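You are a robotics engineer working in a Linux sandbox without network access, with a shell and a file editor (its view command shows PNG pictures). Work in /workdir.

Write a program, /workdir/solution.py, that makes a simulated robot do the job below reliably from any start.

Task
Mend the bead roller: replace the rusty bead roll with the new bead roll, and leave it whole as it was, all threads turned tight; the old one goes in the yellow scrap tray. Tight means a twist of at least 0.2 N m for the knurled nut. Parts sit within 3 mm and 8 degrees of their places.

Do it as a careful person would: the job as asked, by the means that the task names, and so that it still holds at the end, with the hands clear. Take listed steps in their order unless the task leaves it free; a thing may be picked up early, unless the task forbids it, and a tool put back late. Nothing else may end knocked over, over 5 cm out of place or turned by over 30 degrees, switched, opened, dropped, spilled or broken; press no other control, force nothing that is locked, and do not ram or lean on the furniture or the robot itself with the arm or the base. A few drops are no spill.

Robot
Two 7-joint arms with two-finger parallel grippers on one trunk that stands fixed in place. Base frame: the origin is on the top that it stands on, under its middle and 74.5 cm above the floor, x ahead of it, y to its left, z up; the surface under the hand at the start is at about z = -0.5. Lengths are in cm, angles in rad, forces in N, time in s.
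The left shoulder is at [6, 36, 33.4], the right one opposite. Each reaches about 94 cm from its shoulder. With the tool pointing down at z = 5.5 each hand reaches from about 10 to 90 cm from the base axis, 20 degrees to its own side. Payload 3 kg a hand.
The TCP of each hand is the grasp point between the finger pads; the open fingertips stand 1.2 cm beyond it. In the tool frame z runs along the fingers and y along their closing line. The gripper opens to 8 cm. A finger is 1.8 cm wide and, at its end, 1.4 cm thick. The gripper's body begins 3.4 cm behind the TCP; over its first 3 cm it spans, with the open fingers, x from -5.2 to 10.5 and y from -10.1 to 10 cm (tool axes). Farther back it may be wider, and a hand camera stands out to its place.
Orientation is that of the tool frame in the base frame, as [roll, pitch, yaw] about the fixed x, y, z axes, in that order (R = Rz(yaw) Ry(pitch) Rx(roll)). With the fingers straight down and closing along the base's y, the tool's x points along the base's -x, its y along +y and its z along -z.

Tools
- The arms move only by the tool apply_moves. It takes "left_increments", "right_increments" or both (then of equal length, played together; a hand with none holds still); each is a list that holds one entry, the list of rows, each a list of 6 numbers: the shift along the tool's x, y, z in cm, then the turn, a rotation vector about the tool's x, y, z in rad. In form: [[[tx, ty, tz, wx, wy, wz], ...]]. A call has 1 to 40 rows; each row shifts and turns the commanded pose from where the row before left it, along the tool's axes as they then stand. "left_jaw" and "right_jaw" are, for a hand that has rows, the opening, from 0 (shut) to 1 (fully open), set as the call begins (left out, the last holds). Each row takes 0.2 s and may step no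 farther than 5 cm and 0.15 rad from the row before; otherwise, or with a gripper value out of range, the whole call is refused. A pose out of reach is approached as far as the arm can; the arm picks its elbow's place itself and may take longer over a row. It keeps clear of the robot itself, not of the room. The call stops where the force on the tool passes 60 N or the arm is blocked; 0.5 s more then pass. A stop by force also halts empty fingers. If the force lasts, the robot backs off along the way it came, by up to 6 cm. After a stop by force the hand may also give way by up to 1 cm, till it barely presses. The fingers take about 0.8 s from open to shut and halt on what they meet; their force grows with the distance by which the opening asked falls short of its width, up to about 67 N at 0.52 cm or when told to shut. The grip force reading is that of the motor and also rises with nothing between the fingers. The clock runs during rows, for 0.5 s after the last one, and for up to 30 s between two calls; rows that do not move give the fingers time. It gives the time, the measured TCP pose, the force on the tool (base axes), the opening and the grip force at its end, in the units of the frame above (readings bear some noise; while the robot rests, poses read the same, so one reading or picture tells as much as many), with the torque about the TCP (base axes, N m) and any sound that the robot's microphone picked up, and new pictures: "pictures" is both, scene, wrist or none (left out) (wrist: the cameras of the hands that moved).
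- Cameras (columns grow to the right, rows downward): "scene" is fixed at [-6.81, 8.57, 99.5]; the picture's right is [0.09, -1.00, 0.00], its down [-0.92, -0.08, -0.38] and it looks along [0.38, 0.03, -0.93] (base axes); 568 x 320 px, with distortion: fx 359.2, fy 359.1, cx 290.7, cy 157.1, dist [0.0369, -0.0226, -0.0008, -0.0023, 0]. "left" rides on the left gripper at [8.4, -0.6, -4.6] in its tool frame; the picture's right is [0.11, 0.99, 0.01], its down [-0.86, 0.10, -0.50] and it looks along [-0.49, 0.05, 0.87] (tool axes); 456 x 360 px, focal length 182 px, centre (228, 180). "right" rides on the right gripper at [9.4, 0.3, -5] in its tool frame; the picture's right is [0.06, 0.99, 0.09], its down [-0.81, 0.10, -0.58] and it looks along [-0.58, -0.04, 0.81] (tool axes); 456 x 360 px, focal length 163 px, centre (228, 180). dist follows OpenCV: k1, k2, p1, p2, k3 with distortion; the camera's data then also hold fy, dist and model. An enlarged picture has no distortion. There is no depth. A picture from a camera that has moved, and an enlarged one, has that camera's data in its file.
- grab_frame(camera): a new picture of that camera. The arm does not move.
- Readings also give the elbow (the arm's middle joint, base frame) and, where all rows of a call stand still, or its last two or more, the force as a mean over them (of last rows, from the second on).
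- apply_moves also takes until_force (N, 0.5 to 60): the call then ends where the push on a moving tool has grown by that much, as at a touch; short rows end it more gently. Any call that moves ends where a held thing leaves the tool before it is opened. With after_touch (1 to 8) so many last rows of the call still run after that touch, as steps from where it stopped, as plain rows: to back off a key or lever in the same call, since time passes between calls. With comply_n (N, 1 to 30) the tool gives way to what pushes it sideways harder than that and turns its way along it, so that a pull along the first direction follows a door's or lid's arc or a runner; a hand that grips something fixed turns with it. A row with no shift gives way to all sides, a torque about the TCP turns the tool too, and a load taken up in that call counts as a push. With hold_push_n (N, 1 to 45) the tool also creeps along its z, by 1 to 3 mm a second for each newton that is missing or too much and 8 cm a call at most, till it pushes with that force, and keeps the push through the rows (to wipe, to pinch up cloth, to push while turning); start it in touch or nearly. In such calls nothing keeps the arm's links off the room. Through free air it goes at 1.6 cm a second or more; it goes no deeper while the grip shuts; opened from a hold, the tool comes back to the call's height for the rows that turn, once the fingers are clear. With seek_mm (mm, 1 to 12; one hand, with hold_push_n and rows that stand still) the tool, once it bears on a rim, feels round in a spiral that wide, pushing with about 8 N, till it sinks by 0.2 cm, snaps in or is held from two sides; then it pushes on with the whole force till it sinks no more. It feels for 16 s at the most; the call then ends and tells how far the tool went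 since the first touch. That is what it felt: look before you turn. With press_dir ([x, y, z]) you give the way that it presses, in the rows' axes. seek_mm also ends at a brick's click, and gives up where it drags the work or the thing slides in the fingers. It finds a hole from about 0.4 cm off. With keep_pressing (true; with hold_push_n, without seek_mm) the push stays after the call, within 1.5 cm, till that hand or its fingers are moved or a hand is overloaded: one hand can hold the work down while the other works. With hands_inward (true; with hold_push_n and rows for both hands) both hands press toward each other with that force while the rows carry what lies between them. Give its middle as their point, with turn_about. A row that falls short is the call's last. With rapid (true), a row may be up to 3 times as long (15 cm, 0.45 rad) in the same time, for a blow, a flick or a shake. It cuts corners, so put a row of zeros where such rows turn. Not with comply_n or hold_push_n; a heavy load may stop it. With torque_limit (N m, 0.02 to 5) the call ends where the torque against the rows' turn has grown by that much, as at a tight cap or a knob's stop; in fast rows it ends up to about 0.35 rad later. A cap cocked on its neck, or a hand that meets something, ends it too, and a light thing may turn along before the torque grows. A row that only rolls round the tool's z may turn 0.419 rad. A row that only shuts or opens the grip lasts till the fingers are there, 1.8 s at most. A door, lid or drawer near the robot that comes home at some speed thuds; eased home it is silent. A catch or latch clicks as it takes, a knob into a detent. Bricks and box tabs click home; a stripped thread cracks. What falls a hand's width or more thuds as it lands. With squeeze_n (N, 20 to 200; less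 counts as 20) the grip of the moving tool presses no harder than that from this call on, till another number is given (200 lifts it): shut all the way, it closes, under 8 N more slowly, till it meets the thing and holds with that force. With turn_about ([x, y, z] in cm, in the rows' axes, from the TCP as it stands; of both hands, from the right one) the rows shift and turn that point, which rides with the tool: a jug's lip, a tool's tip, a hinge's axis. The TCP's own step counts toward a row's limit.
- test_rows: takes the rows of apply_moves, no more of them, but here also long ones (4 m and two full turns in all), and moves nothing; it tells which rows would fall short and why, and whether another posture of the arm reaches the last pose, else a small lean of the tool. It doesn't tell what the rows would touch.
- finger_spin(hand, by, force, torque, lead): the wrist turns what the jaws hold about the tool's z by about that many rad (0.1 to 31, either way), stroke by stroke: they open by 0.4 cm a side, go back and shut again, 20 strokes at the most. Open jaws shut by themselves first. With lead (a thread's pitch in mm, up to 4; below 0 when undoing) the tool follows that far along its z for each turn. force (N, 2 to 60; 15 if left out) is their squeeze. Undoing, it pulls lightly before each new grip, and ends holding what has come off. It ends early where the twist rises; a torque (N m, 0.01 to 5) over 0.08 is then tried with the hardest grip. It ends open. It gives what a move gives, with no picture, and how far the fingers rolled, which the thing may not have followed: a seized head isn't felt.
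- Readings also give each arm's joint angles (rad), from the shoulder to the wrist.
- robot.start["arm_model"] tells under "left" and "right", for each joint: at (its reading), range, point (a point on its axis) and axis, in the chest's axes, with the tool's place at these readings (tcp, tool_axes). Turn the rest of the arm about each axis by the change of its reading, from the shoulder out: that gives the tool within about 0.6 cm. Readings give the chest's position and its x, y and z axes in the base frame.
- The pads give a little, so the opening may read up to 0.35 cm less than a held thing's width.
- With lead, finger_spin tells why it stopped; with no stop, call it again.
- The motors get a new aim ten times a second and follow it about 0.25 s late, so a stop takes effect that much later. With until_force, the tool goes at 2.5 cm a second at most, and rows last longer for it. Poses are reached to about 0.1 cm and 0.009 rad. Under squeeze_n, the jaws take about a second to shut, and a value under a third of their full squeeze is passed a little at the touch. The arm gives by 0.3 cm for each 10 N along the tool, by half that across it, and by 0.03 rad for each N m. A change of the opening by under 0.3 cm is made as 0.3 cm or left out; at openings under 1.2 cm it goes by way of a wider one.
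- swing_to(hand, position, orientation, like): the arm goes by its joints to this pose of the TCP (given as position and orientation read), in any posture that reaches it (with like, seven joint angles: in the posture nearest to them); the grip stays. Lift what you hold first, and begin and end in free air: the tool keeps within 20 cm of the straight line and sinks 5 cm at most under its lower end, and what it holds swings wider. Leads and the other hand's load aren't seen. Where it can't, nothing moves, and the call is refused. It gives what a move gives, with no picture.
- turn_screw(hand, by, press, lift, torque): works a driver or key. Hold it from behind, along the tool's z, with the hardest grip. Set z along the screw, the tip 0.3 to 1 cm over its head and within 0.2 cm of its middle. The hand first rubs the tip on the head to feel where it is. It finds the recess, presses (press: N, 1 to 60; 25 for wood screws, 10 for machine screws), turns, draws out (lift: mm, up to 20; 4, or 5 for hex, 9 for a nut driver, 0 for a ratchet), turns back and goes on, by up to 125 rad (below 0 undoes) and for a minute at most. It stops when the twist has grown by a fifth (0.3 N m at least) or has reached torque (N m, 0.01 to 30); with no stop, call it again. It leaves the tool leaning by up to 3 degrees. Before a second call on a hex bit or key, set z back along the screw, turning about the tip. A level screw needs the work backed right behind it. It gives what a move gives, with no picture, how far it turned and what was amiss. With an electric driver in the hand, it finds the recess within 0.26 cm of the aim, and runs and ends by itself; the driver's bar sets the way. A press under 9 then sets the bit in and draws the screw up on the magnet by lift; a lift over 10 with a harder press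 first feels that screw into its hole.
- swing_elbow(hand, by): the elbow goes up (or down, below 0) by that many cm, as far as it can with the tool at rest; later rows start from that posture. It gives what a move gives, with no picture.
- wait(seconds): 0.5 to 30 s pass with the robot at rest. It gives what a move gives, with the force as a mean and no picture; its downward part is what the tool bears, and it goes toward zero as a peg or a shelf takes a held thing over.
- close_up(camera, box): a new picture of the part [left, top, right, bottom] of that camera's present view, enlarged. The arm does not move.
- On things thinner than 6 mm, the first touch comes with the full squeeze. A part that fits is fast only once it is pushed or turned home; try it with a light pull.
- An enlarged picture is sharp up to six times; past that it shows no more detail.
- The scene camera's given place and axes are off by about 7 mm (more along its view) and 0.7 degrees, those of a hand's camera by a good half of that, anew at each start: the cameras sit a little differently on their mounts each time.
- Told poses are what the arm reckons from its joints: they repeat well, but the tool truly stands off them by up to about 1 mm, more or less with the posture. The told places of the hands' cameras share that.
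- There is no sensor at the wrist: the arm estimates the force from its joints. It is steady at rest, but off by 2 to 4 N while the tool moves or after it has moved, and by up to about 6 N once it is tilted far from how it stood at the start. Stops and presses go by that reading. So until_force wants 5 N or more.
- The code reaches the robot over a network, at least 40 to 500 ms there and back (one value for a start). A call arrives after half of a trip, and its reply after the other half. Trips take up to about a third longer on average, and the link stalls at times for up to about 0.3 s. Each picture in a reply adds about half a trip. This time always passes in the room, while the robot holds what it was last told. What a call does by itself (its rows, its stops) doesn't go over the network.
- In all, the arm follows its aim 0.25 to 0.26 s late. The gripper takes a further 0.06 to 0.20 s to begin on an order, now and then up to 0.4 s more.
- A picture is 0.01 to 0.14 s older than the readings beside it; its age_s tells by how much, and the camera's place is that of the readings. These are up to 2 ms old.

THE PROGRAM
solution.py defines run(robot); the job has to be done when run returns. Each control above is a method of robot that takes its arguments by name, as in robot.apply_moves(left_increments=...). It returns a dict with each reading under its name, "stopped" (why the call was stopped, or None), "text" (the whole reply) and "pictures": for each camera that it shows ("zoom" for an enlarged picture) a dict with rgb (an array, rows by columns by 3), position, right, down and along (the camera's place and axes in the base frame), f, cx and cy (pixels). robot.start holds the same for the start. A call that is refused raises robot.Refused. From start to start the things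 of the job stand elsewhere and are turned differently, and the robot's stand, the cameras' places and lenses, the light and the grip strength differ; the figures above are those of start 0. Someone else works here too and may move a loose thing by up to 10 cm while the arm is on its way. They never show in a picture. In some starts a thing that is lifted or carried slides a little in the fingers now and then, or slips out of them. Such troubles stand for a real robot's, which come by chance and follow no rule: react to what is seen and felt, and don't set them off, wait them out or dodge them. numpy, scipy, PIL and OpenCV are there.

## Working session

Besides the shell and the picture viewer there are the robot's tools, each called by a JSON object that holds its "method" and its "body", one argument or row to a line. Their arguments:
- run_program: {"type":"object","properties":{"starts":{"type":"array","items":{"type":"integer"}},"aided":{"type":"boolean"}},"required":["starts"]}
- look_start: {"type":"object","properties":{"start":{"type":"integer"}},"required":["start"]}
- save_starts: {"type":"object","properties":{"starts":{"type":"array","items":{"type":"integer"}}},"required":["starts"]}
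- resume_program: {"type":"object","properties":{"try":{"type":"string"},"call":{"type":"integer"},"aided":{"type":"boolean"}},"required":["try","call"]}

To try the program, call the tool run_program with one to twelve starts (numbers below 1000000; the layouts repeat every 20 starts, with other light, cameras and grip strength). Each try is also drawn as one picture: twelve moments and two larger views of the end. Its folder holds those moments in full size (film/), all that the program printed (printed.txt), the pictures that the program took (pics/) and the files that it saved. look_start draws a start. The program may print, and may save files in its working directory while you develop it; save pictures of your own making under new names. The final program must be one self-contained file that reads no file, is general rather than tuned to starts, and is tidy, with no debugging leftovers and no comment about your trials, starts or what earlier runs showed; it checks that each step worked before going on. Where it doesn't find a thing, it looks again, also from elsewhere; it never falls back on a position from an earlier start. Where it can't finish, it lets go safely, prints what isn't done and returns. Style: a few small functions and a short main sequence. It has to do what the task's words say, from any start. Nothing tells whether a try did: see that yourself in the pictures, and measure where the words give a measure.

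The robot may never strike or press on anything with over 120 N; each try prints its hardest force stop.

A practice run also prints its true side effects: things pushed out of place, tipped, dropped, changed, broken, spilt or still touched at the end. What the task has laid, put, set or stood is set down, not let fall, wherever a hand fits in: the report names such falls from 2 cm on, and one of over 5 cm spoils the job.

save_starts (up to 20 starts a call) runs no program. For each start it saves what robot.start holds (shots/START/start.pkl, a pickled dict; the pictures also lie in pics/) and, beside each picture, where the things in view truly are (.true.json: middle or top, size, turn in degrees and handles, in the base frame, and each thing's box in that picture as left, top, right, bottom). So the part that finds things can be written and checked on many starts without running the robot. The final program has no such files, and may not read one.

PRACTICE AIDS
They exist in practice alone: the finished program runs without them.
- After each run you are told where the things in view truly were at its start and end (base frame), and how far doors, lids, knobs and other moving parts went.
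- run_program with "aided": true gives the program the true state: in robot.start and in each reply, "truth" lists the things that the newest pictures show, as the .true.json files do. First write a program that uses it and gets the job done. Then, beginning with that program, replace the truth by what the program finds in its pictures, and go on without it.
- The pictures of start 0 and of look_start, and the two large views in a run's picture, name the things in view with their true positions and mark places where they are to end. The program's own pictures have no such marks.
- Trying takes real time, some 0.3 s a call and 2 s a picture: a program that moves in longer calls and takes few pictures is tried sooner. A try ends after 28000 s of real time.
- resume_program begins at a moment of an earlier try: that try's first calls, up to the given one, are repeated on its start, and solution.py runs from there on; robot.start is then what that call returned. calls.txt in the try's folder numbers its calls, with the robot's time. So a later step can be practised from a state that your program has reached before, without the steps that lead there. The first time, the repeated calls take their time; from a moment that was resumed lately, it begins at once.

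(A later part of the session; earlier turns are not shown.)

```bash
cd /workdir && cat dev/src/1_*.py dev/src/2_*.py
```

```text
"""Mend the bead roller: take it apart, scrap the rusty roll, fit the new one and put it together again.

Every thing has a shape of convex pieces. It is found by its colour and measured by laying the edges of that shape
on the pictures of the hand cameras. Lengths are in cm, angles in rad.
"""
import contextlib
import itertools
from functools import cached_property

import cv2
import numpy as np
from scipy.spatial import ConvexHull, cKDTree
from scipy.spatial.transform import Rotation


class Trouble(Exception):
    """A step has not worked."""


# ---------------------------------------------------------------- poses

def pose(at=(0, 0, 0), turn=(0, 0, 0)):
    """A 4x4 pose from a place and a rotation vector or matrix."""
    T = np.eye(4)
    T[:3, :3] = turn if np.ndim(turn) == 2 else cv2.Rodrigues(np.array(turn, float))[0]
    T[:3, 3] = at
    return T


def level(at, yaw):
    return pose(at, (0, 0, yaw))


def pointing(at, yaw, pitch=0.0):
    """A hand pose with the fingers down. The camera is on the side that yaw points to; pitch raises that side."""
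    return level(at, yaw) @ pose(turn=(np.pi, 0, 0)) @ pose(turn=(0, pitch, 0))


def raised(T, by):
    return pose((0, 0, by)) @ T


def drawn_back(hand, by):
    return hand @ pose((0, 0, -by))


def inv(T):
    return np.linalg.inv(T)


def apply(T, points):
    """The points as moved by a pose, or by each of many poses."""
    shift = T[:3, 3] if T.ndim == 2 else T[:, None, :3, 3]
    return np.asarray(points, float) @ np.swapaxes(T[..., :3, :3], -1, -2) + shift


def place(T):
    return T[..., :3, 3]


def heading(T):
    return np.arctan2(T[..., 1, 0], T[..., 0, 0])


def lean(hand):
    """The angle between the fingers and straight down."""
    return np.arccos(np.clip(-hand[..., 2, 2], -1, 1))


def tilt(T):
    """The angle between a thing's own z and straight up."""
    return np.pi - lean(T)


def turn_of(T):
    return Rotation.from_matrix(T[:3, :3]).as_rotvec()


def norm(v):
    return np.linalg.norm(v, axis=-1)


def unit(v):
    return v / (norm(v)[..., None] + 1e-12)


def wrap(angle):
    return (angle + np.pi) % (2 * np.pi) - np.pi


# ---------------------------------------------------------------- shapes

class Solid:
    """A convex piece of a thing: its faces, and its edges with the two faces that meet there."""

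    def __init__(self, points):
        self.points = np.array(points, float)
        hull = ConvexHull(self.points)
        faces = hull.equations
        self.faces = np.unique(faces.round(4), axis=0)
        i, k = np.nonzero(hull.neighbors > np.arange(len(faces))[:, None])
        j = hull.neighbors[i, k]
        bend = np.sum(faces[i, :3] * faces[j, :3], axis=1)
        i, j, k, bend = (a[bend < 0.99999] for a in (i, j, k, bend))
        self.starts = self.points[hull.simplices[i, k - 1]]
        self.spans = self.points[hull.simplices[i, k - 2]] - self.starts
        self.sides, self.sharp = np.stack([faces[i], faces[j]]), bend < 0.75

    def outline(self, eye, spacing):
        """Points and directions along the edges that show from the eye."""
        front = (self.sides @ np.append(eye, 1) > 0).sum(axis=0)
        shown = (front == 1) | ((front == 2) & self.sharp)
        starts, spans = self.starts[shown], self.spans[shown]
        ends = np.cumsum(np.append(0, norm(spans)))
        along = np.arange(spacing / 2, ends[-1], spacing)
        n = np.searchsorted(ends, along) - 1
        return starts[n] + unit(spans[n]) * (along - ends[n])[:, None], unit(spans[n])

    def hides(self, eye, points, margin=0.01):
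        height = self.faces[:, :3] @ eye + self.faces[:, 3] - margin
        rate = (points - eye) @ self.faces[:, :3].T + 1e-12
        t = -height / rate
        return np.where(rate < 0, t, 0).max(axis=1).clip(0) < np.where(rate > 0, t, 1).min(axis=1).clip(None, 1)

    def distance(self, points):
        return (points @ self.faces[:, :3].T + self.faces[:, 3]).max(axis=-1)

    def skin(self, spacing):
        """Points spread over the surface."""
        low, high = self.points.min(axis=0), self.points.max(axis=0)
        grid = box(*[np.linspace(a, b, int((b - a) / spacing) + 2) for a, b in zip(low, high)])
        heights = grid @ self.faces[:, :3].T + self.faces[:, 3]
        depth = heights.max(axis=1)
        return (grid - depth[:, None] * self.faces[heights.argmax(axis=1), :3])[abs(depth) < spacing / 2]


def box(x, y, z):
    """All points with these coordinates; a single number stands for minus and plus that much."""
    return np.array(list(itertools.product(*[(-a, a) if np.isscalar(a) else a for a in (x, y, z)])), float)


def prism(xs, section):
    return np.array([(x, y, z) for x in xs for y, z in section], float)


def upright(profile, x=0.0, y=0.0):
    """Points of a turned piece, from (height, radius) pairs."""
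    angles = np.linspace(0, 2 * np.pi, 36, endpoint=False)
    return np.array([(x + r * np.cos(a), y + r * np.sin(a), h) for h, r in profile for a in angles])


def lying(profile, z=0.0):
    return upright(profile, x=z)[:, ::-1]


def mirrored(pieces, axis=0):
    return pieces + [p * np.where(np.arange(3) == axis, -1, 1) for p in pieces]


def hole(z, radius, x=0.0, y=0.0):
    """A thin disc that stands for the rim of a hole."""
    return upright([(z - 0.1, radius), (z + 0.015, radius)], x, y)


# The proportions of the things. Their size is measured in the pictures. A first piece is what others may lie on.
CHEEK = prism((4.3, 5.7), [(0.64, 1.2), (3, 1.2), (3, 5.7), (2.2, 8), (0.79, 8), (0.64, 7.85)])
FRAME = [box(10, 5.5, (0, 1.2))] + mirrored(mirrored([CHEEK, hole(1.2, 0.45, 8.6, 4.1)], 1) + [
    box((4.3, 5.7), 0.64, (1.2, 5.7)), lying([(0.6, 1.6), (3.5, 1.6)], 3),
    upright([(1.2, 0.8), (9.4, 0.8)], 8), upright([(9.4, 0.39), (10.85, 0.39), (11, 0.28)], 8)])
ROLL = [lying([(-3.5, 1.6), (3.5, 1.6)]), lying([(-0.45, 1.6), (-0.12, 1.85), (0.12, 1.85), (0.45, 1.6)]),
        lying([(-4.2, 0.8), (4.2, 0.8)]), lying([(-6, 0.52), (-5.9, 0.6), (5.9, 0.6), (6, 0.52)])]
KEEPER = [box(1.055, 1.375, (1.06, 2.4)), box(0.7, 0.56, (0, 1.06))] + mirrored([box((0.78, 1.055), 1.08, (0.37, 1))])
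BAR = [box(9.6, 1.5, (0, 0.8))] + mirrored([hole(0.8, 0.45, 8)])
NUT = [upright([(0.4, 1.47), (1.4, 1.47)]), upright([(0, 0.8), (0.4, 0.8)]), hole(1.4, 0.4)]
REST = [box(7.5, 4, (0, 1.15))] + mirrored(
    [box((4.6, 5.6), 1.55, (1.15, 2.75))] + mirrored([box((4.6, 5.6), (0.72, 1.55), (2.75, 3.55))], 1))
TRAY = ([box(9.6, 6.5, (0, 0.4))] + mirrored([box((9.2, 9.6), 6.5, (0, 3))])
        + mirrored([box(9.6, (6.1, 6.5), (0, 3))], 1))
LEAFLET = [prism((-21, 21), [(0, 0), (19.3, 0), (12.35, 26.5)])]
TRUNK = [upright([(0, 7), (100, 7)])] + mirrored([upright([(0, 8.5), (45, 10)], 6, 36)], 1)
STUD_LENGTH, PITCH = 0.8, 0.125

# The hand in tool axes. A finger's y counts from the face of its pad.
PAD, TIP = 0.28, 1.2
FINGER = [Solid(p) for p in (
    box(0.868, (0, 0.935), (-0.52, 1.01)),
    prism((-0.84, 0.84), [(0.9, -0.52), (1.447, -0.52), (1.447, 0.9), (0.9, 1.01)]),
    np.vstack([box(0.84, (0.776, 1.569), [-0.52]), box(1.11, (1.934, 2.7), [-2.57])]))]
KNUCKLE = [Solid(box(1.15, (1.1, 2.75), (-3.6, -2)))]
PALM = [Solid(np.vstack([box(1.5, 10.1, [-3.4]), box(2.3, 10.3, (-5, -10))]))]
FITTINGS = [Solid(p) for p in (
    box((-5.2, -2.3), 1.4, (-8, -3.8)), np.vstack([box((8, 9.6), 1.5, [-3.8]), box((6.7, 10.9), 1.6, (-5, -7.5))]),
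    np.vstack([box([7], 0.7, (-5.5, -7)), box([2], 0.7, (-8, -9.5))]))]
WRIST = Solid(upright([(-10, 6), (-28, 6)]))
FINGER_SKIN = np.vstack([s.skin(0.5) for s in FINGER + KNUCKLE] + [box((-0.8, 0, 0.8), (0, 0.7, 1.4), [TIP])])
HAND_SKIN = np.vstack([s.skin(0.9) for s in PALM + FITTINGS] + [WRIST.skin(3)])


class Thing:
    """A thing with its shape, and its pose on whatever carries it: the frame, a hand or the table.

    tilts: the turns, from upright, in which it may come to lie.
    """
    grounds = {"mat"}

    def __init__(self, name, colour, pieces, tilts=()):
        self.name, self.colour = name, colour
        self.carrier = self.local = self.last_seen = None
        self.reshape(pieces)
        self.lies = [self.resting(pose(turn=turn)) for turn in ((0, 0, 0), *tilts)]

    def reshape(self, pieces):
        self.solids, self.points = [Solid(p) for p in pieces], np.vstack(pieces)
        self.corners = box(*zip(self.points.min(axis=0), self.points.max(axis=0)))
        self.bounds, self.middle = Solid(self.corners), self.corners.mean(axis=0)
        self.span = np.ptp(self.points, axis=0).max()
        self.small = self.span < 5
        self.skin = np.vstack([s.skin(self.span / 15) for s in self.solids])

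    def stretch(self, factors):
        self.reshape([s.points * factors for s in self.solids])

    def resting(self, T):
        """The pose that is turned like T, with the thing's middle over the origin and its lowest point at zero."""
        return pose(-np.append(apply(T, self.middle)[:2], apply(T, self.points)[:, 2].min())) @ T

    @property
    def lost(self):
        return self.local is None or isinstance(self.carrier, Thing) and self.carrier.lost

    @property
    def pose(self):
        return self.carrier.pose @ self.local if self.carrier else self.local

    def put(self, T, carrier=None):
        self.carrier, self.local = carrier, inv(carrier.pose) @ T if carrier else T

    def lose(self):
        if not self.lost:
            self.last_seen = self.pose
        self.put(None)

    def marks(self):
        """Points that should show the thing's colour, and points round it that should show the ground."""
        x, y, z = self.corners[0] - np.array([1, 1, 0]) * (0.8 + self.span / 30)
        along = np.linspace(-1, 1, 10)
        return (self.skin[np.arange(80) * 7919 % len(self.skin)] * (0.9, 0.9, 1),
                np.vstack([box(x * along, y, [z]), box(x, y * along, [z])]))

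    def gaps(self, points):
        """How far each of the points of the base frame is from the thing."""
        points = apply(inv(self.pose), points)
        gaps = self.bounds.distance(points)
        near = gaps < 3
        gaps[near] = np.min([solid.distance(points[near]) for solid in self.solids], axis=0)
        return gaps


class Leaflet(Thing):
    def marks(self):
        """It hides the ground behind it, so it is told by its front edge alone."""
        along = np.linspace(-20, 20, 20)
        return box(along, (1.2, 2), [1]), np.vstack([box(along, [-2], [0]), box((-25, -23, 23, 25), (0, 1, 2), [0])])

    def resting(self, T):
        return T


class Part(Thing):
    """A thing that has a seat on the frame.

    depth: how far it slides down into the seat. width: what the jaws span. grips: hand poses in its own axes.
    turns: the turns that leave it looking the same.
    """
    grounds = {"mat", "wood", "brass", "teal"}

    def __init__(self, name, colour, pieces, seat, depth, width, grips, tilts, turns=(pose(),)):
        super().__init__(name, colour, pieces, tilts)
        self.seat, self.depth, self.width, self.grips, self.turns = pose(seat), depth, width, grips, turns
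        self.squeeze, self.misses = 30 if self.small else 45, 0


def make_parts(size):
    """The nuts, the bar, the keepers and the rolls of a roller of this size."""
    def sized(pieces, seat, depth, width):
        return [p * size for p in pieces], np.multiply(seat, size), depth * size, width * size

    def from_above(tip_height):
        return [pointing((0, 0, tip_height + TIP), yaw) for yaw in (0, np.pi)]

    spins = [level((0, 0, 0), yaw) for yaw in np.arange(12) * np.pi / 6]
    rolls = [spin @ pose(turn=(a, 0, 0)) for spin in spins[::6] for a in np.arange(40) * np.pi / 20]
    on_barrel = [pointing((x * size, 0, 0), 0, pitch) @ pose((0, 0, -PAD))
                 for x in (1.65, -1.65, 2.5, -2.5) for pitch in (0, 0.15, 0.3, 0.45, 0.6)]
    leaning = [(0, pitch, 0) for pitch in (0.15, 0.35, 0.6)]
    toppled = [(0, n * np.pi / 4, 0) for n in (1, 2, 3, 4)]
    on_a_side = [(roll, 0, 0) for roll in (np.pi / 2, 1.17, 0.6, 2.3)]
    nuts = [Part("knurled nut", "brass", *sized(NUT, (x, 0, 10.2), STUD_LENGTH, 2.9), from_above(0.35)[:1], toppled,
                 spins) for x in (8, -8)]
    bar = Part("bridge bar", "teal", *sized(BAR, (0, 0, 9.4), 1.6, 3), from_above(0.2), leaning + on_a_side[:1])
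    keepers = [Part("keeper", "brass", *sized(KEEPER, (x, 0, 7), 1, 2.8), from_above(size + 0.35), toppled + on_a_side)
               for x in (5, -5)]
    old, new = (Part(name, colour, *sized(ROLL, (0, 0, 6.3), 2.5, 3.2), on_barrel, leaning, rolls)
                for name, colour in (("rusty roll", "rust"), ("new roll", "grey")))
    return nuts, bar, keepers, old, new


# ---------------------------------------------------------------- pictures

# Logarithms of red and of blue over green, less those of the mat in the same picture.
COLOURS = {"mat": (0, 0), "grey": (0.15, 0.06), "teal": (-0.12, 0.12), "brass": (0.36, -0.45), "wood": (0.32, -0.13),
           "rust": (0.6, -0.2)}
LABELS, UNSEEN = [*COLOURS, "unseen"], len(COLOURS)
AHEAD, ASIDE = np.arange(4, 74), np.arange(-56, 66)
TABLE = box(AHEAD, ASIDE, [0])


def sample(image, pixels):
    return cv2.remap(image, pixels.astype(np.float32), None, cv2.INTER_LINEAR, borderMode=cv2.BORDER_REPLICATE)


def hidden(points, things, margin):
    """Which of the points lie behind one of the things; all in the camera's axes."""
    behind = np.zeros(len(points), bool)
    for solids, T in things:
        for solid in solids:
            behind |= solid.hides(place(inv(T)), apply(inv(T), points), margin)
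    return behind


def jaws(opening):
    return [level((0, 0, 0), yaw) @ pose((0, opening / 2, 0)) for yaw in (0, np.pi)]


class View:
    """A picture from a hand's camera. Its colours are read from itself, its edges from its zoom."""

    def __init__(self, picture, arm):
        self.rgb, self.arm, self.opening = np.asarray(picture["rgb"]), arm, arm.opening
        axes = np.column_stack([picture[k] for k in ("right", "down", "along")])
        self.told = pose(picture["position"], Rotation.from_matrix(axes).as_matrix())
        arm.told_mounts.append(inv(arm.pose) @ self.told)
        self.f, self.centre = picture["f"], np.array([picture["cx"], picture["cy"]]) - 0.5
        self.size = np.array(self.rgb.shape[1::-1])
        self.tone = np.sqrt(cv2.GaussianBlur(self.rgb.astype(np.float32), (0, 0), 0.7) + 4)
        self.zoom = self

    @property
    def hand(self):
        return self.told @ inv(np.mean(self.arm.told_mounts, axis=0))

    @property
    def from_base(self):
        return inv(self.hand @ self.arm.mount)

    def pixels(self, points):
        """Where points that are given in the camera's axes lie in the picture."""
        return self.centre + self.f * points[..., :2] / points[..., 2:].clip(1e-3)

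    def holds(self, pixels):
        return np.all((pixels > 3) & (pixels < self.size - 4), axis=-1)

    def own_hand(self, mount):
        """The fingers, and the rest of the hand, in the camera's axes."""
        fingers = [inv(mount) @ jaw for jaw in jaws(self.opening)]
        return [(FINGER, T) for T in fingers], [(KNUCKLE, T) for T in fingers] + [(PALM, inv(mount))]

    def pick(self, image, points, outside):
        """What an image of this view's size has at these points of the base frame."""
        pixels = self.pixels(apply(self.from_base, points))
        column, row = np.moveaxis(pixels.round().clip(0, self.size - 1).astype(int), -1, 0)
        values = image[row, column]
        values[~self.holds(pixels)] = outside
        return values

    def without(self, labels, things):
        """The labels, blanked out over the things, which are given in the camera's axes."""
        labels = labels.copy()
        for solids, T in things:
            for solid in solids:
                points = apply(T, np.vstack([solid.starts + t * solid.spans for t in np.linspace(0, 1, 12)]))
                if (points[:, 2] > 0.5).any():
                    rim = cv2.convexHull(self.pixels(points[points[:, 2] > 0.5]).astype(np.int32))
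                    cv2.polylines(cv2.fillConvexPoly(labels, rim, UNSEEN), [rim], True, UNSEEN, 5)
        return labels

    @cached_property
    def labels(self):
        """For each pixel the number of the nearest of the COLOURS. The hand and what it holds are left out."""
        logs = np.log(cv2.medianBlur(self.rgb, 3) + 8.0)
        hues = logs[..., ::2] - logs[..., 1:2]
        table = self.pick(hues, TABLE[::3], 0)
        green = np.vstack([table[table.sum(axis=1) < -0.1], [(-0.25, -0.18)]])
        mat = green[cKDTree(green).query_ball_point(green, 0.05, return_length=True).argmax()]
        labels = norm(hues[:, :, None] - mat - list(COLOURS.values())).argmin(axis=2).astype(np.uint8)
        load = [(self.arm.load.solids, inv(self.arm.mount) @ self.arm.load.local)] if self.arm.load else []
        return self.without(labels, itertools.chain(load, *self.own_hand(self.arm.mount)))

    def shows(self, colours, points, labels=None):
        """Which of the points of the base frame have one of these colours, and which have any."""
        found = self.pick(self.labels if labels is None else labels, points, UNSEEN)
        return np.isin(LABELS, list(colours))[found], found != UNSEEN


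def colour_scores(labels, thing, poses):
    """For each pose, how well the thing would cover a patch of its colour that ends at its foot, in these views."""
    inner, around = (apply(poses, points) for points in thing.marks())
    coloured, in_view = np.sum([view.shows([thing.colour], inner, labels[view]) for view in labels], axis=(0, 3))
    grounds = thing.grounds - {thing.colour}
    ground, shown = np.any([view.shows(grounds, around, labels[view]) for view in labels], axis=0)
    return coloured / np.maximum(in_view + 10, 60) * np.where(shown, ground, 0.7).mean(axis=1) ** 2


def colour_votes(view, colour, points, things):
    """For each of the points in plain view, whether it has the colour. Points and things are in the camera's axes."""
    coloured, in_view = view.shows([colour], apply(inv(view.from_base), points[~hidden(points, things, 0)]))
    return coloured[in_view]


def edge_scores(view, things, moves, width):
    """For each move in the base frame, how well the edges of things[0] would then lie on contrast in the picture."""
    points, normals = edge_points(view, things, 0)
    if not len(points):
        return np.zeros(len(moves))
    seen = apply(things[0][1], points)
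    across = normals * np.maximum(1, width * view.f / seen[:, 2:])
    pixels = view.pixels(apply(view.from_base @ moves @ inv(view.from_base), seen))
    contrast = norm(sample(view.tone, pixels + across) - sample(view.tone, pixels - across))
    return np.sum(np.minimum(contrast, 2) * view.holds(pixels), axis=1)


def edge_points(view, things, which, step=5):
    """The visible edge points of things[which] in its own axes, and their normals in the picture.

    things: (solids, pose in the camera's axes) for everything that may be in the way.
    """
    solids, T = things[which]
    eye = place(inv(T))
    found = [s.outline(eye, step * norm(eye - s.points.mean(axis=0)) / view.f) for s in solids]
    points, ways = (np.concatenate(a) for a in zip(*found))
    owner = np.repeat(np.arange(len(solids)), [len(p) for p, _ in found])
    seen = apply(T, points)
    keep = view.holds(view.pixels(seen))
    for n, solid in enumerate(solids):
        test = keep & (owner != n)
        keep[test] = ~solid.hides(eye, points[test])
    keep[keep] = ~hidden(seen[keep], things[:which] + things[which + 1:], -0.03)
    way = unit(view.pixels(apply(T, points[keep] + 0.01 * ways[keep])) - view.pixels(seen[keep]))
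    return points[keep], way[:, ::-1] * [1, -1]


def nearest_edges(view, pixels, normals, reach):
    """For each pixel, how far along its normal the picture has an edge, and how much to trust it."""
    steps = np.arange(-np.ceil(reach) - 1.5, np.ceil(reach) + 2, 0.5)
    line = pixels[:, None] + steps[:, None] * normals[:, None]
    side = normals[:, None, ::-1] * [1, -1]
    tone = np.mean([sample(view.tone, line + a * side) for a in (-2, -1, 0, 1, 2)], axis=0)
    slope = norm(tone[:, 2:] - tone[:, :-2])
    before, here, after = slope[:, :-2], slope[:, 1:-1], slope[:, 2:]
    merit = np.sqrt(here) * ((here >= before) & (here > after)) * np.exp(-(steps[2:-2] / reach) ** 2)
    best = np.arange(len(pixels)), merit.argmax(axis=1)
    fine = (before[best] - after[best]) / np.minimum(before[best] - 2 * here[best] + after[best], -1e-6)
    return steps[2:-2][best[1]] + fine.clip(-1, 1) / 4, (merit[best] > 0) * np.clip(here[best] / 0.25 - 0.4, 0, 1)


def edge_votes(view, things, which):
    """For each point on a thing's edges, how far the picture bears it out, from zero to one."""
    points, normals = edge_points(view, things, which)
    if not len(points):
        return []
    seen = apply(things[which][1], points)
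    slack = max(1.0, 0.05 * view.f / np.median(seen[:, 2]))
    gaps, trust = nearest_edges(view, view.pixels(seen), normals, 3 * slack)
    return (abs(gaps) < slack) * np.minimum(2 * trust, 1)


def share(votes, if_none):
    votes = np.concatenate(votes)
    return (votes.sum() + 3 * if_none) / (len(votes) + 3)


def match(views, scene, leeway, reaches):
    """The changes to a scene that lay its edges on those in the pictures.

    scene(changes, view) gives the things to fit and the things that only hide them, in the camera's axes.
    leeway tells how large each change is likely to be; reaches are the search widths of the rounds.
    """
    basis = np.diag(leeway)[np.flatnonzero(leeway)]
    x = np.zeros(len(basis))
    for reach in reaches:
        found = []
        for view in views:
            fitted, hiding = scene(x @ basis, view)
            nudged = [scene(x @ basis + 1e-3 * change, view)[0] for change in basis]
            for n, (_, T) in enumerate(fitted):
                points, normals = edge_points(view, fitted + hiding, n)
                if len(points):
                    width = max(1.5, reach * view.f / np.median(apply(T, points)[:, 2]))
                    pixels = view.pixels(apply(T, points))
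                    moved = np.array([view.pixels(apply(other[n][1], points)) - pixels for other in nudged])
                    found.append((np.sum(moved * normals, axis=2).T * 1e3, np.full(len(points), width / 3),
                                  *nearest_edges(view, pixels, normals, width)))
        if not found:
            break
        slopes, spread, gaps, trust = (np.concatenate(a) for a in zip(*found))
        step = np.zeros(len(x))
        for _ in range(8):
            weighed = slopes.T * trust / (spread ** 2 + (gaps - slopes @ step) ** 2) / 4
            step = np.linalg.solve(weighed @ slopes + np.eye(len(x)), weighed @ gaps - x)
        x += step
    return x @ basis
```

```bash
cd /workdir && cat dev/src/3_*.py dev/src/4_*.py
```

```text
# ---------------------------------------------------------------- arms

STILL = [0.0] * 6
# Places from which a hand overlooks the table. At the first it is out of the other arm's way.
LOOKOUTS = {"right": [(42, -48, 38), (36, 2, 33), (42, -32, 33)], "left": [(38, 56, 35), (38, 28, 33)]}


class Arm:
    def __init__(self, robot, name):
        self.robot, self.name, self.load = robot, name, None
        self.side = 1 if name == "left" else -1
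        self.shoulder = np.add(robot.start["arm_model"][name]["point"][0], robot.start["chest position"])
        self.lookouts = [pointing(at, np.pi, 0.3) for at in LOOKOUTS[name]]
        self.note(robot.start)
        self.told_mounts, self.finger_views, self.beyond_reach = [], [], []
        self.lens = View(robot.start["pictures"][name], self)
        self.mount = self.told_mounts[0]

    def note(self, reply):
        turn = Rotation.from_euler("xyz", reply[f"{self.name}_orientation"])
        self.pose = pose(reply[f"{self.name}_position"], turn.as_matrix())
        self.opening, self.joints = reply[f"{self.name}_gripper_width"], reply[f"{self.name}_joint angles"]
        self.torque, self.stopped = reply[f"{self.name}_moment"][2], reply.get("stopped") or ""

    def wrist(self, hand):
        """Where the wrist is, from the shoulder, at this pose of the hand."""
        return place(drawn_back(hand, 21)) - self.shoulder

    def bearing(self, hand):
        return np.arctan2(self.wrist(hand)[..., 1], self.wrist(hand)[..., 0])

    def twist(self, hand):
        """How far the last joint stands from the middle of its range at this pose of the hand."""
        return wrap(heading(hand) - self.bearing(hand) - np.pi + self.side * np.pi / 4)

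    def strain(self, hand):
        """Zero where the arm has room to spare at this pose of the hand, and about one at the end of its range."""
        wrist, other = self.wrist(hand), self.shoulder * (1, -1, 1)
        excess = [(33 - norm(wrist[..., :2])) / 3, (norm(wrist) - 72) / 6, (-self.side * wrist[..., 1] - 66) / 4,
                  (abs(self.twist(hand)) + lean(hand) - 2.1) / 0.6]
        excess += [(28 - norm((place(drawn_back(hand, by)) - other)[..., :2])) / 4 for by in (5, 21)]
        excess += [2 - norm(wrist - self.wrist(missed)) / 2 for missed in self.beyond_reach]
        return np.max(excess, axis=0).clip(0)

    def upright_at(self, spots, twist=0.0):
        """Hand poses at the spots, with the fingers straight down and the last joint at that twist."""
        return np.array([pointing(at, twist - self.twist(pointing(at, 0))) for at in spots])

    def path(self, start, goal, stride=4.0, bow=0.0):
        """Hand poses from start to goal, turning the way that the wrist has room for. bow bends the line aside."""
        a, b = place(start), place(goal)
        swing = self.twist(goal) - self.twist(start) + self.bearing(goal) - self.bearing(start)
        tip = turn_of(inv(level(a, swing) @ start) @ goal)
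        aside = bow * unit(np.cross(b - a, (0, 0, 1)))
        n = int(np.ceil(max(np.hypot(norm(b - a), np.pi * bow) / stride, (abs(swing) + norm(tip)) / 0.145) - 1e-3))
        return [pose(a + t * (b - a) + np.sin(np.pi * t) * aside,
                     (level(a, t * swing) @ start @ pose(turn=t * tip))[:3, :3]) for t in np.arange(1, n + 1) / n]

    def play(self, rows, opening=None, **options):
        """Runs the rows, and tells whether they ran to their end."""
        if opening is not None:
            options[f"{self.name}_jaw"] = float(min(opening / 8, 1))
        for n in range(0, max(len(rows), 1), 40):
            self.note(self.robot.apply_moves(**{f"{self.name}_increments": [rows[n:n + 40] or [STILL]]}, **options))
            if self.stopped:
                break
        if self.load and (self.opening < 0.4 or "left the tool" in self.stopped):
            part = self.unload()
            part.lose()
            raise Trouble(f"the {part.name} slipped out of the fingers")
        return not self.stopped

    def unload(self, carrier=None):
        part, self.load = self.load, None
        part.put(part.pose, carrier)
        return part

    def follow(self, poses, **options):
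        steps = [inv(a) @ b for a, b in zip([self.pose] + poses, poses)]
        return self.play([np.append(place(step), turn_of(step)).round(5).tolist() for step in steps], **options)

    def move(self, goal, stride=4.0, **options):
        return self.follow(self.path(self.pose, goal, stride), **options)

    def rise_to(self, height):
        if self.pose[2, 3] < height - 0.5:
            self.move(raised(self.pose, height - self.pose[2, 3]))

    def unwind(self):
        """If the shoulder has wound itself up, swings it back to its plain posture, high over the table."""
        if abs(self.joints[2]) > 1.5:
            here = self.pose
            self.rise_to(34)
            plain = [float(self.bearing(self.pose)), 0, 0, self.joints[3], 0, 1, self.joints[6]]
            with contextlib.suppress(self.robot.Refused):
                self.note(self.robot.swing_to(
                    hand=self.name, position=place(self.pose).tolist(), like=plain,
                    orientation=Rotation.from_matrix(self.pose[:3, :3]).as_euler("xyz").tolist()))
            self.move(here)

    def look(self, points=None):
        """A picture, enlarged to these points if any are given."""
        if points is None:
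            view = View(self.robot.grab_frame(camera=self.name)["pictures"][self.name], self)
        else:
            size = self.lens.size
            pixels = self.lens.pixels(apply(inv(self.pose @ self.mount), points)).clip(0, size)
            low, high = pixels.min(axis=0), pixels.max(axis=0)
            half = size / 2 * np.clip(max((high - low + 30) / size), 0.25, 1)
            middle = np.clip((low + high) / 2, half, size - half)
            part = [int(v) for v in (*(middle - half), *(middle + half))]
            view = View(self.robot.close_up(camera=self.name, box=part)["pictures"]["zoom"], self)
        self.pose = view.hand
        return view


# ---------------------------------------------------------------- what is where

# How far a thing is likely to be off: shift (3), turn (3), size, and length against width.
UNSIZED = (0.6, 0.6, 0.3, 0, 0, 0.08, 0.05, 0.03)
SHIFTED = (0.6, 0.6, 0.05, 0, 0, 0.08, 0, 0)
TUMBLED = (0.6, 0.6, 0.4, 0.12, 0.12, 0.12, 0, 0)
STANDING = (0.2, 0.2, 0.03, 0, 0, 0.03, 0, 0)
LOOSE = (0.3, 0.3, 0.06, 0.005, 0.03, 0.05, 0, 0)
SEATED = (0.03, 0.03, 0.15, 0.005, 0.005, 0.03, 0, 0)
HELD = (0.15, 0.015, 0.15, 0.005, 0.05, 0.005, 0, 0)
WIDE, NEAR = (1, 0.8, 0.6, 0.45, 0.3, 0.2, 0.12, 0.08), (0.4, 0.3, 0.2, 0.12, 0.08)
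BORNE_OUT, WELL_BORNE_OUT = 0.75, 1.2


def stretching(change):
    return 1 + change[6] + change[7] * np.array([1, -1, 0])


def spread(spots, yaws, T):
    """The pose T, turned by each of the yaws and shifted to each of the spots."""
    poses = np.tile([level((0, 0, 0), yaw) @ T for yaw in yaws], (len(spots), 1, 1))
    poses[:, :3, 3] += np.repeat(spots, len(yaws), axis=0)
    return poses


class Scene:
    """What is known about the arms and the things on the table."""

    def __init__(self, robot):
        self.arms = [Arm(robot, "right"), Arm(robot, "left")]
        self.at_work = self.arms[0]
        self.frame = Thing("bead roller", "teal", FRAME + [BAR[0] + (0, 0, 9.4)])
        self.tray = Thing("scrap tray", "brass", TRAY)
        self.rest = Thing("roll rest", "wood", REST)
        self.stands = [self.frame, self.tray, self.rest]
        self.things = self.stands + [Leaflet("leaflet", "grey", LEAFLET), Thing("trunk", "grey", TRUNK)]
        self.things[-1].put(pose())
        self.height, self.home = 0.0, None
        self.bare = np.zeros(len(TABLE), bool)

    def known(self, but=()):
        return [thing for thing in self.things if not thing.lost and thing not in but]

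    def in_the_way(self, view, but=()):
        others = [(thing.solids, self.seen_pose(view, thing)) for thing in self.known(but)]
        return others + [*itertools.chain(*view.own_hand(view.arm.mount))]

    @staticmethod
    def seen_pose(view, thing):
        return inv(view.arm.mount) @ thing.local if thing.carrier is view.arm else view.from_base @ thing.pose

    def floor(self, points):
        """The points, set down on the table or on a plate that stands there."""
        points = points * (1, 1, 0) + (0, 0, self.height)
        for thing in set(self.stands) & set(self.known()):
            plate = thing.solids[0]
            over = plate.distance(apply(inv(thing.pose), points) * (1, 1, 0)) < 0.01
            points[over, 2] = apply(thing.pose, plate.points)[:, 2].max()
        return points

    def clearance(self, points, but=()):
        return min(points[:, 2].min() - self.height, *(thing.gaps(points).min() for thing in self.known(but)))

    def seat(self, part):
        return self.frame.pose @ part.seat

    def over_seat(self, part):
        """How high the part stands over its seat, if it is in line with it."""
        off = inv(self.seat(part)) @ part.pose
        turned = min(norm(turn_of(off @ turn @ flip)) for turn in part.turns for flip in jaws(0))
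        return off[2, 3] if norm(off[:2, 3]) < 0.3 and turned < (0.3 if part.small else 0.1) else np.inf

    def note_mat(self, view):
        """Marks where the view shows the bare mat."""
        points = TABLE + (0, 0, self.height)
        bare, in_view = view.shows(["mat"], points)
        seen = apply(view.from_base, points)
        in_view &= (bare | ~hidden(seen, self.in_the_way(view), 0.7)) & (norm(seen) < 2 * view.told[2, 3])
        self.bare[in_view] = bare[in_view]
        taken = np.pad(cv2.medianBlur(np.uint8(self.bare).reshape(len(AHEAD), -1), 5)[1:-1, 1:-1], 1).ravel() == 0
        self.room = cKDTree(TABLE[taken]).query(TABLE)[0]
        self.table = Solid((TABLE[self.room > 2.5, None] + box(2.5, 2.5, 99)).reshape(-1, 3))

    def spots_for(self, thing):
        """Where the thing may have come to lie: anywhere on the table, and a part also up on the frame."""
        spots = self.floor(TABLE[(TABLE % (1 + (thing.span > 14)) == 0).all(axis=1)])
        if not isinstance(thing, Part):
            return spots
        on_frame = spots[self.frame.gaps(spots) < 0.1]
        return np.vstack([spots] + [on_frame + (0, 0, z) for z in range(1, 11)])

    def guesses(self, views, thing):
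        """The few poses that best explain those patches of the thing's colour that no known thing explains."""
        alike = [other for other in self.known([thing]) if other.colour == thing.colour]
        labels = {view: view.without(view.labels, [(other.solids, self.seen_pose(view, other)) for other in alike])
                  for view in views}
        spots, reach = self.spots_for(thing), thing.span / 6
        spots = spots[np.any([view.shows([thing.colour], spots + shift, labels[view])[0] for view in views
                              for shift in box((-reach, 0, reach), (-reach, 0, reach), [1])], axis=0)]
        yaws = np.arange(0, 2 * np.pi, 1.2 if thing.small else min(np.pi / 10, 5 / thing.span))
        poses = np.vstack([spread(spots, yaws, lie) for lie in thing.lies[:1 if thing.small else 4]])
        poses = poses[self.table.distance(apply(poses, [thing.middle])[:, 0]) < -thing.span / 10]
        merit = np.concatenate([colour_scores(labels, thing, batch) for batch in np.array_split(poses, 8)])
        merit *= 1 - 0.2 * tilt(poses)
        for _ in range(4):
            if merit.max(initial=0) > 0.2:
                best = poses[merit.argmax()]
                merit[norm(place(poses) - place(best)) < 2.5] = 0
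                yield best

    def snap(self, views, things, pivot, steps, yaws):
        """Slides and turns the first thing, which carries the others, to where their edges lie on the most contrast."""
        moves, merit = spread(pivot + box(steps, steps, [0]), yaws, pose(-pivot)), 0
        for view, thing in itertools.product(views, things):
            seen = [(thing.solids, view.from_base @ thing.pose), *self.in_the_way(view, [thing])]
            merit += edge_scores(view.zoom, seen, moves, (steps[1] - steps[0]) * 0.7)
        things[0].put(moves[merit.argmax()] @ things[0].pose)

    def measure(self, views, thing, leeway, reaches=NEAR):
        """Fits the thing to the views, if their edges and colours bear it out. Gives how well they do, or zero."""
        centre = level(apply(thing.pose, thing.middle * (0, 0, thing.small)), heading(thing.pose))
        pivot = thing.local if isinstance(thing.carrier, Arm) else inv(centre) @ thing.pose
        zooms = [view.zoom for view in views]
        around = {view: self.in_the_way(view, [thing]) for view in views + zooms}
        axes = {view: self.seen_pose(view, thing) @ inv(pivot) for view in around}

        def seen(change, view):
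            return axes[view] @ pose(change[:3], change[3:6]) @ pivot @ np.diag([*stretching(change), 1])

        change = match(zooms, lambda by, view: ([(thing.solids, seen(by, view))], around[view]), leeway, reaches)
        edges = [edge_votes(view, [(thing.solids, seen(change, view)), *around[view]], 0) for view in zooms]
        colours = [colour_votes(view, thing.colour, apply(seen(change, view), thing.marks()[0]), around[view])
                   for view in views]
        merit = share(edges, 0) + 0.45 * share(colours, 1)
        if merit < BORNE_OUT:
            return 0
        thing.local = thing.local @ inv(pivot) @ pose(change[:3], change[3:6]) @ pivot
        if change[6]:
            thing.stretch(stretching(change))
        return merit

    def recognise(self, views, thing, guesses, leeway, least=BORNE_OUT):
        """Puts the thing where it best fits the views, starting from the guesses. Tells whether it fits anywhere."""
        if thing.small:
            spots = [place(guess) for guess in guesses]
            guesses = [T for lie in thing.lies for T in spread(spots, np.arange(10) * np.pi / 5, lie)]
        shape = [solid.points for solid in thing.solids]
        steps = np.linspace(-1, 1, 7 if thing.small else 13) * (0.8 + thing.span / 12)
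        yaws = np.linspace(-0.3, 0.3, 5 if thing.small else 15)
        found = [(least, None, shape)]
        for guess in guesses:
            thing.put(guess)
            self.snap(views, [thing], apply(guess, thing.middle * (0, 0, 1)), steps, yaws)
            merit = self.measure(views, thing, leeway, WIDE)
            if isinstance(thing, Part):
                body = apply(thing.pose, np.vstack([thing.points, (thing.skin + thing.middle) / 2]))
                merit += min(0, self.clearance(body, [thing]) + 0.15)
            found.append((merit, thing.pose, [solid.points for solid in thing.solids]))
            if leeway[6]:
                thing.reshape(shape)
        _, best, shape = max(found, key=lambda option: option[0])
        thing.put(best)
        thing.reshape(shape)
        return not thing.lost


def calibrate_on_fingers(arm):
    """Finds how the camera truly sits on the hand, from where it sees the fingers."""
    views = arm.finger_views = arm.finger_views[-2:]

    def improved(mount, leeway, reaches):
        change = match(views, lambda change, view: view.own_hand(mount @ pose(change[:3], change[3:])), leeway, reaches)
        return mount @ pose(change[:3], change[3:])

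    def merit(mount):
        return share([edge_votes(view, sum(view.own_hand(mount), []), n) for view in views for n in (0, 1)], 0)

    steps = np.linspace(-1.2, 1.2, 7)
    tries = []
    for shift in sorted(box(steps, steps, 1.5 * steps), key=lambda shift: norm(shift * (1, 1, 0.7))):
        mount = improved(arm.mount @ pose(shift), [0.5] * 3 + [0] * 3, (0.3, 0.25, 0.2, 0.1))
        if merit(mount) > 0.3:
            tries.append(improved(mount, [0.5] * 3 + [0.004] * 3, (0.15, 0.1, 0.06, 0.04)))
            if merit(tries[-1]) > 0.7:
                break
    if max(map(merit, tries), default=0) < 0.5:
        raise Trouble(f"the {arm.name} camera does not show its fingers clearly")
    arm.mount = max(tries, key=merit)


def calibrate_on_frame(frame, arm, views):
    """Measures the size and height of the roller together with the camera's seat, from views all round it."""
    def changed(change):
        return arm.mount @ pose(change[:3], change[3:6]), frame.pose @ level(change[6:9], change[9])

    def model(change, view):
        mount, T = changed(change)
        fingers, hand = view.own_hand(mount)
        if view in arm.finger_views:
            return fingers, hand
        sag = pose(change[11:].reshape(-1, 3)[views.index(view)])
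        return [(frame.solids, inv(sag @ view.hand @ mount) @ T @ np.diag([1 + change[10]] * 3 + [1]))], fingers + hand

    leeway = [0.1] * 3 + [0.004] * 3 + [0.5, 0.5, 0.5, 0.03, 0.02] + [0.02] * 3 * len(views)
    change = match(arm.finger_views + views, model, leeway, NEAR + (0.05,))
    arm.mount, frame.local = changed(change)
    frame.stretch(1 + change[10])
```

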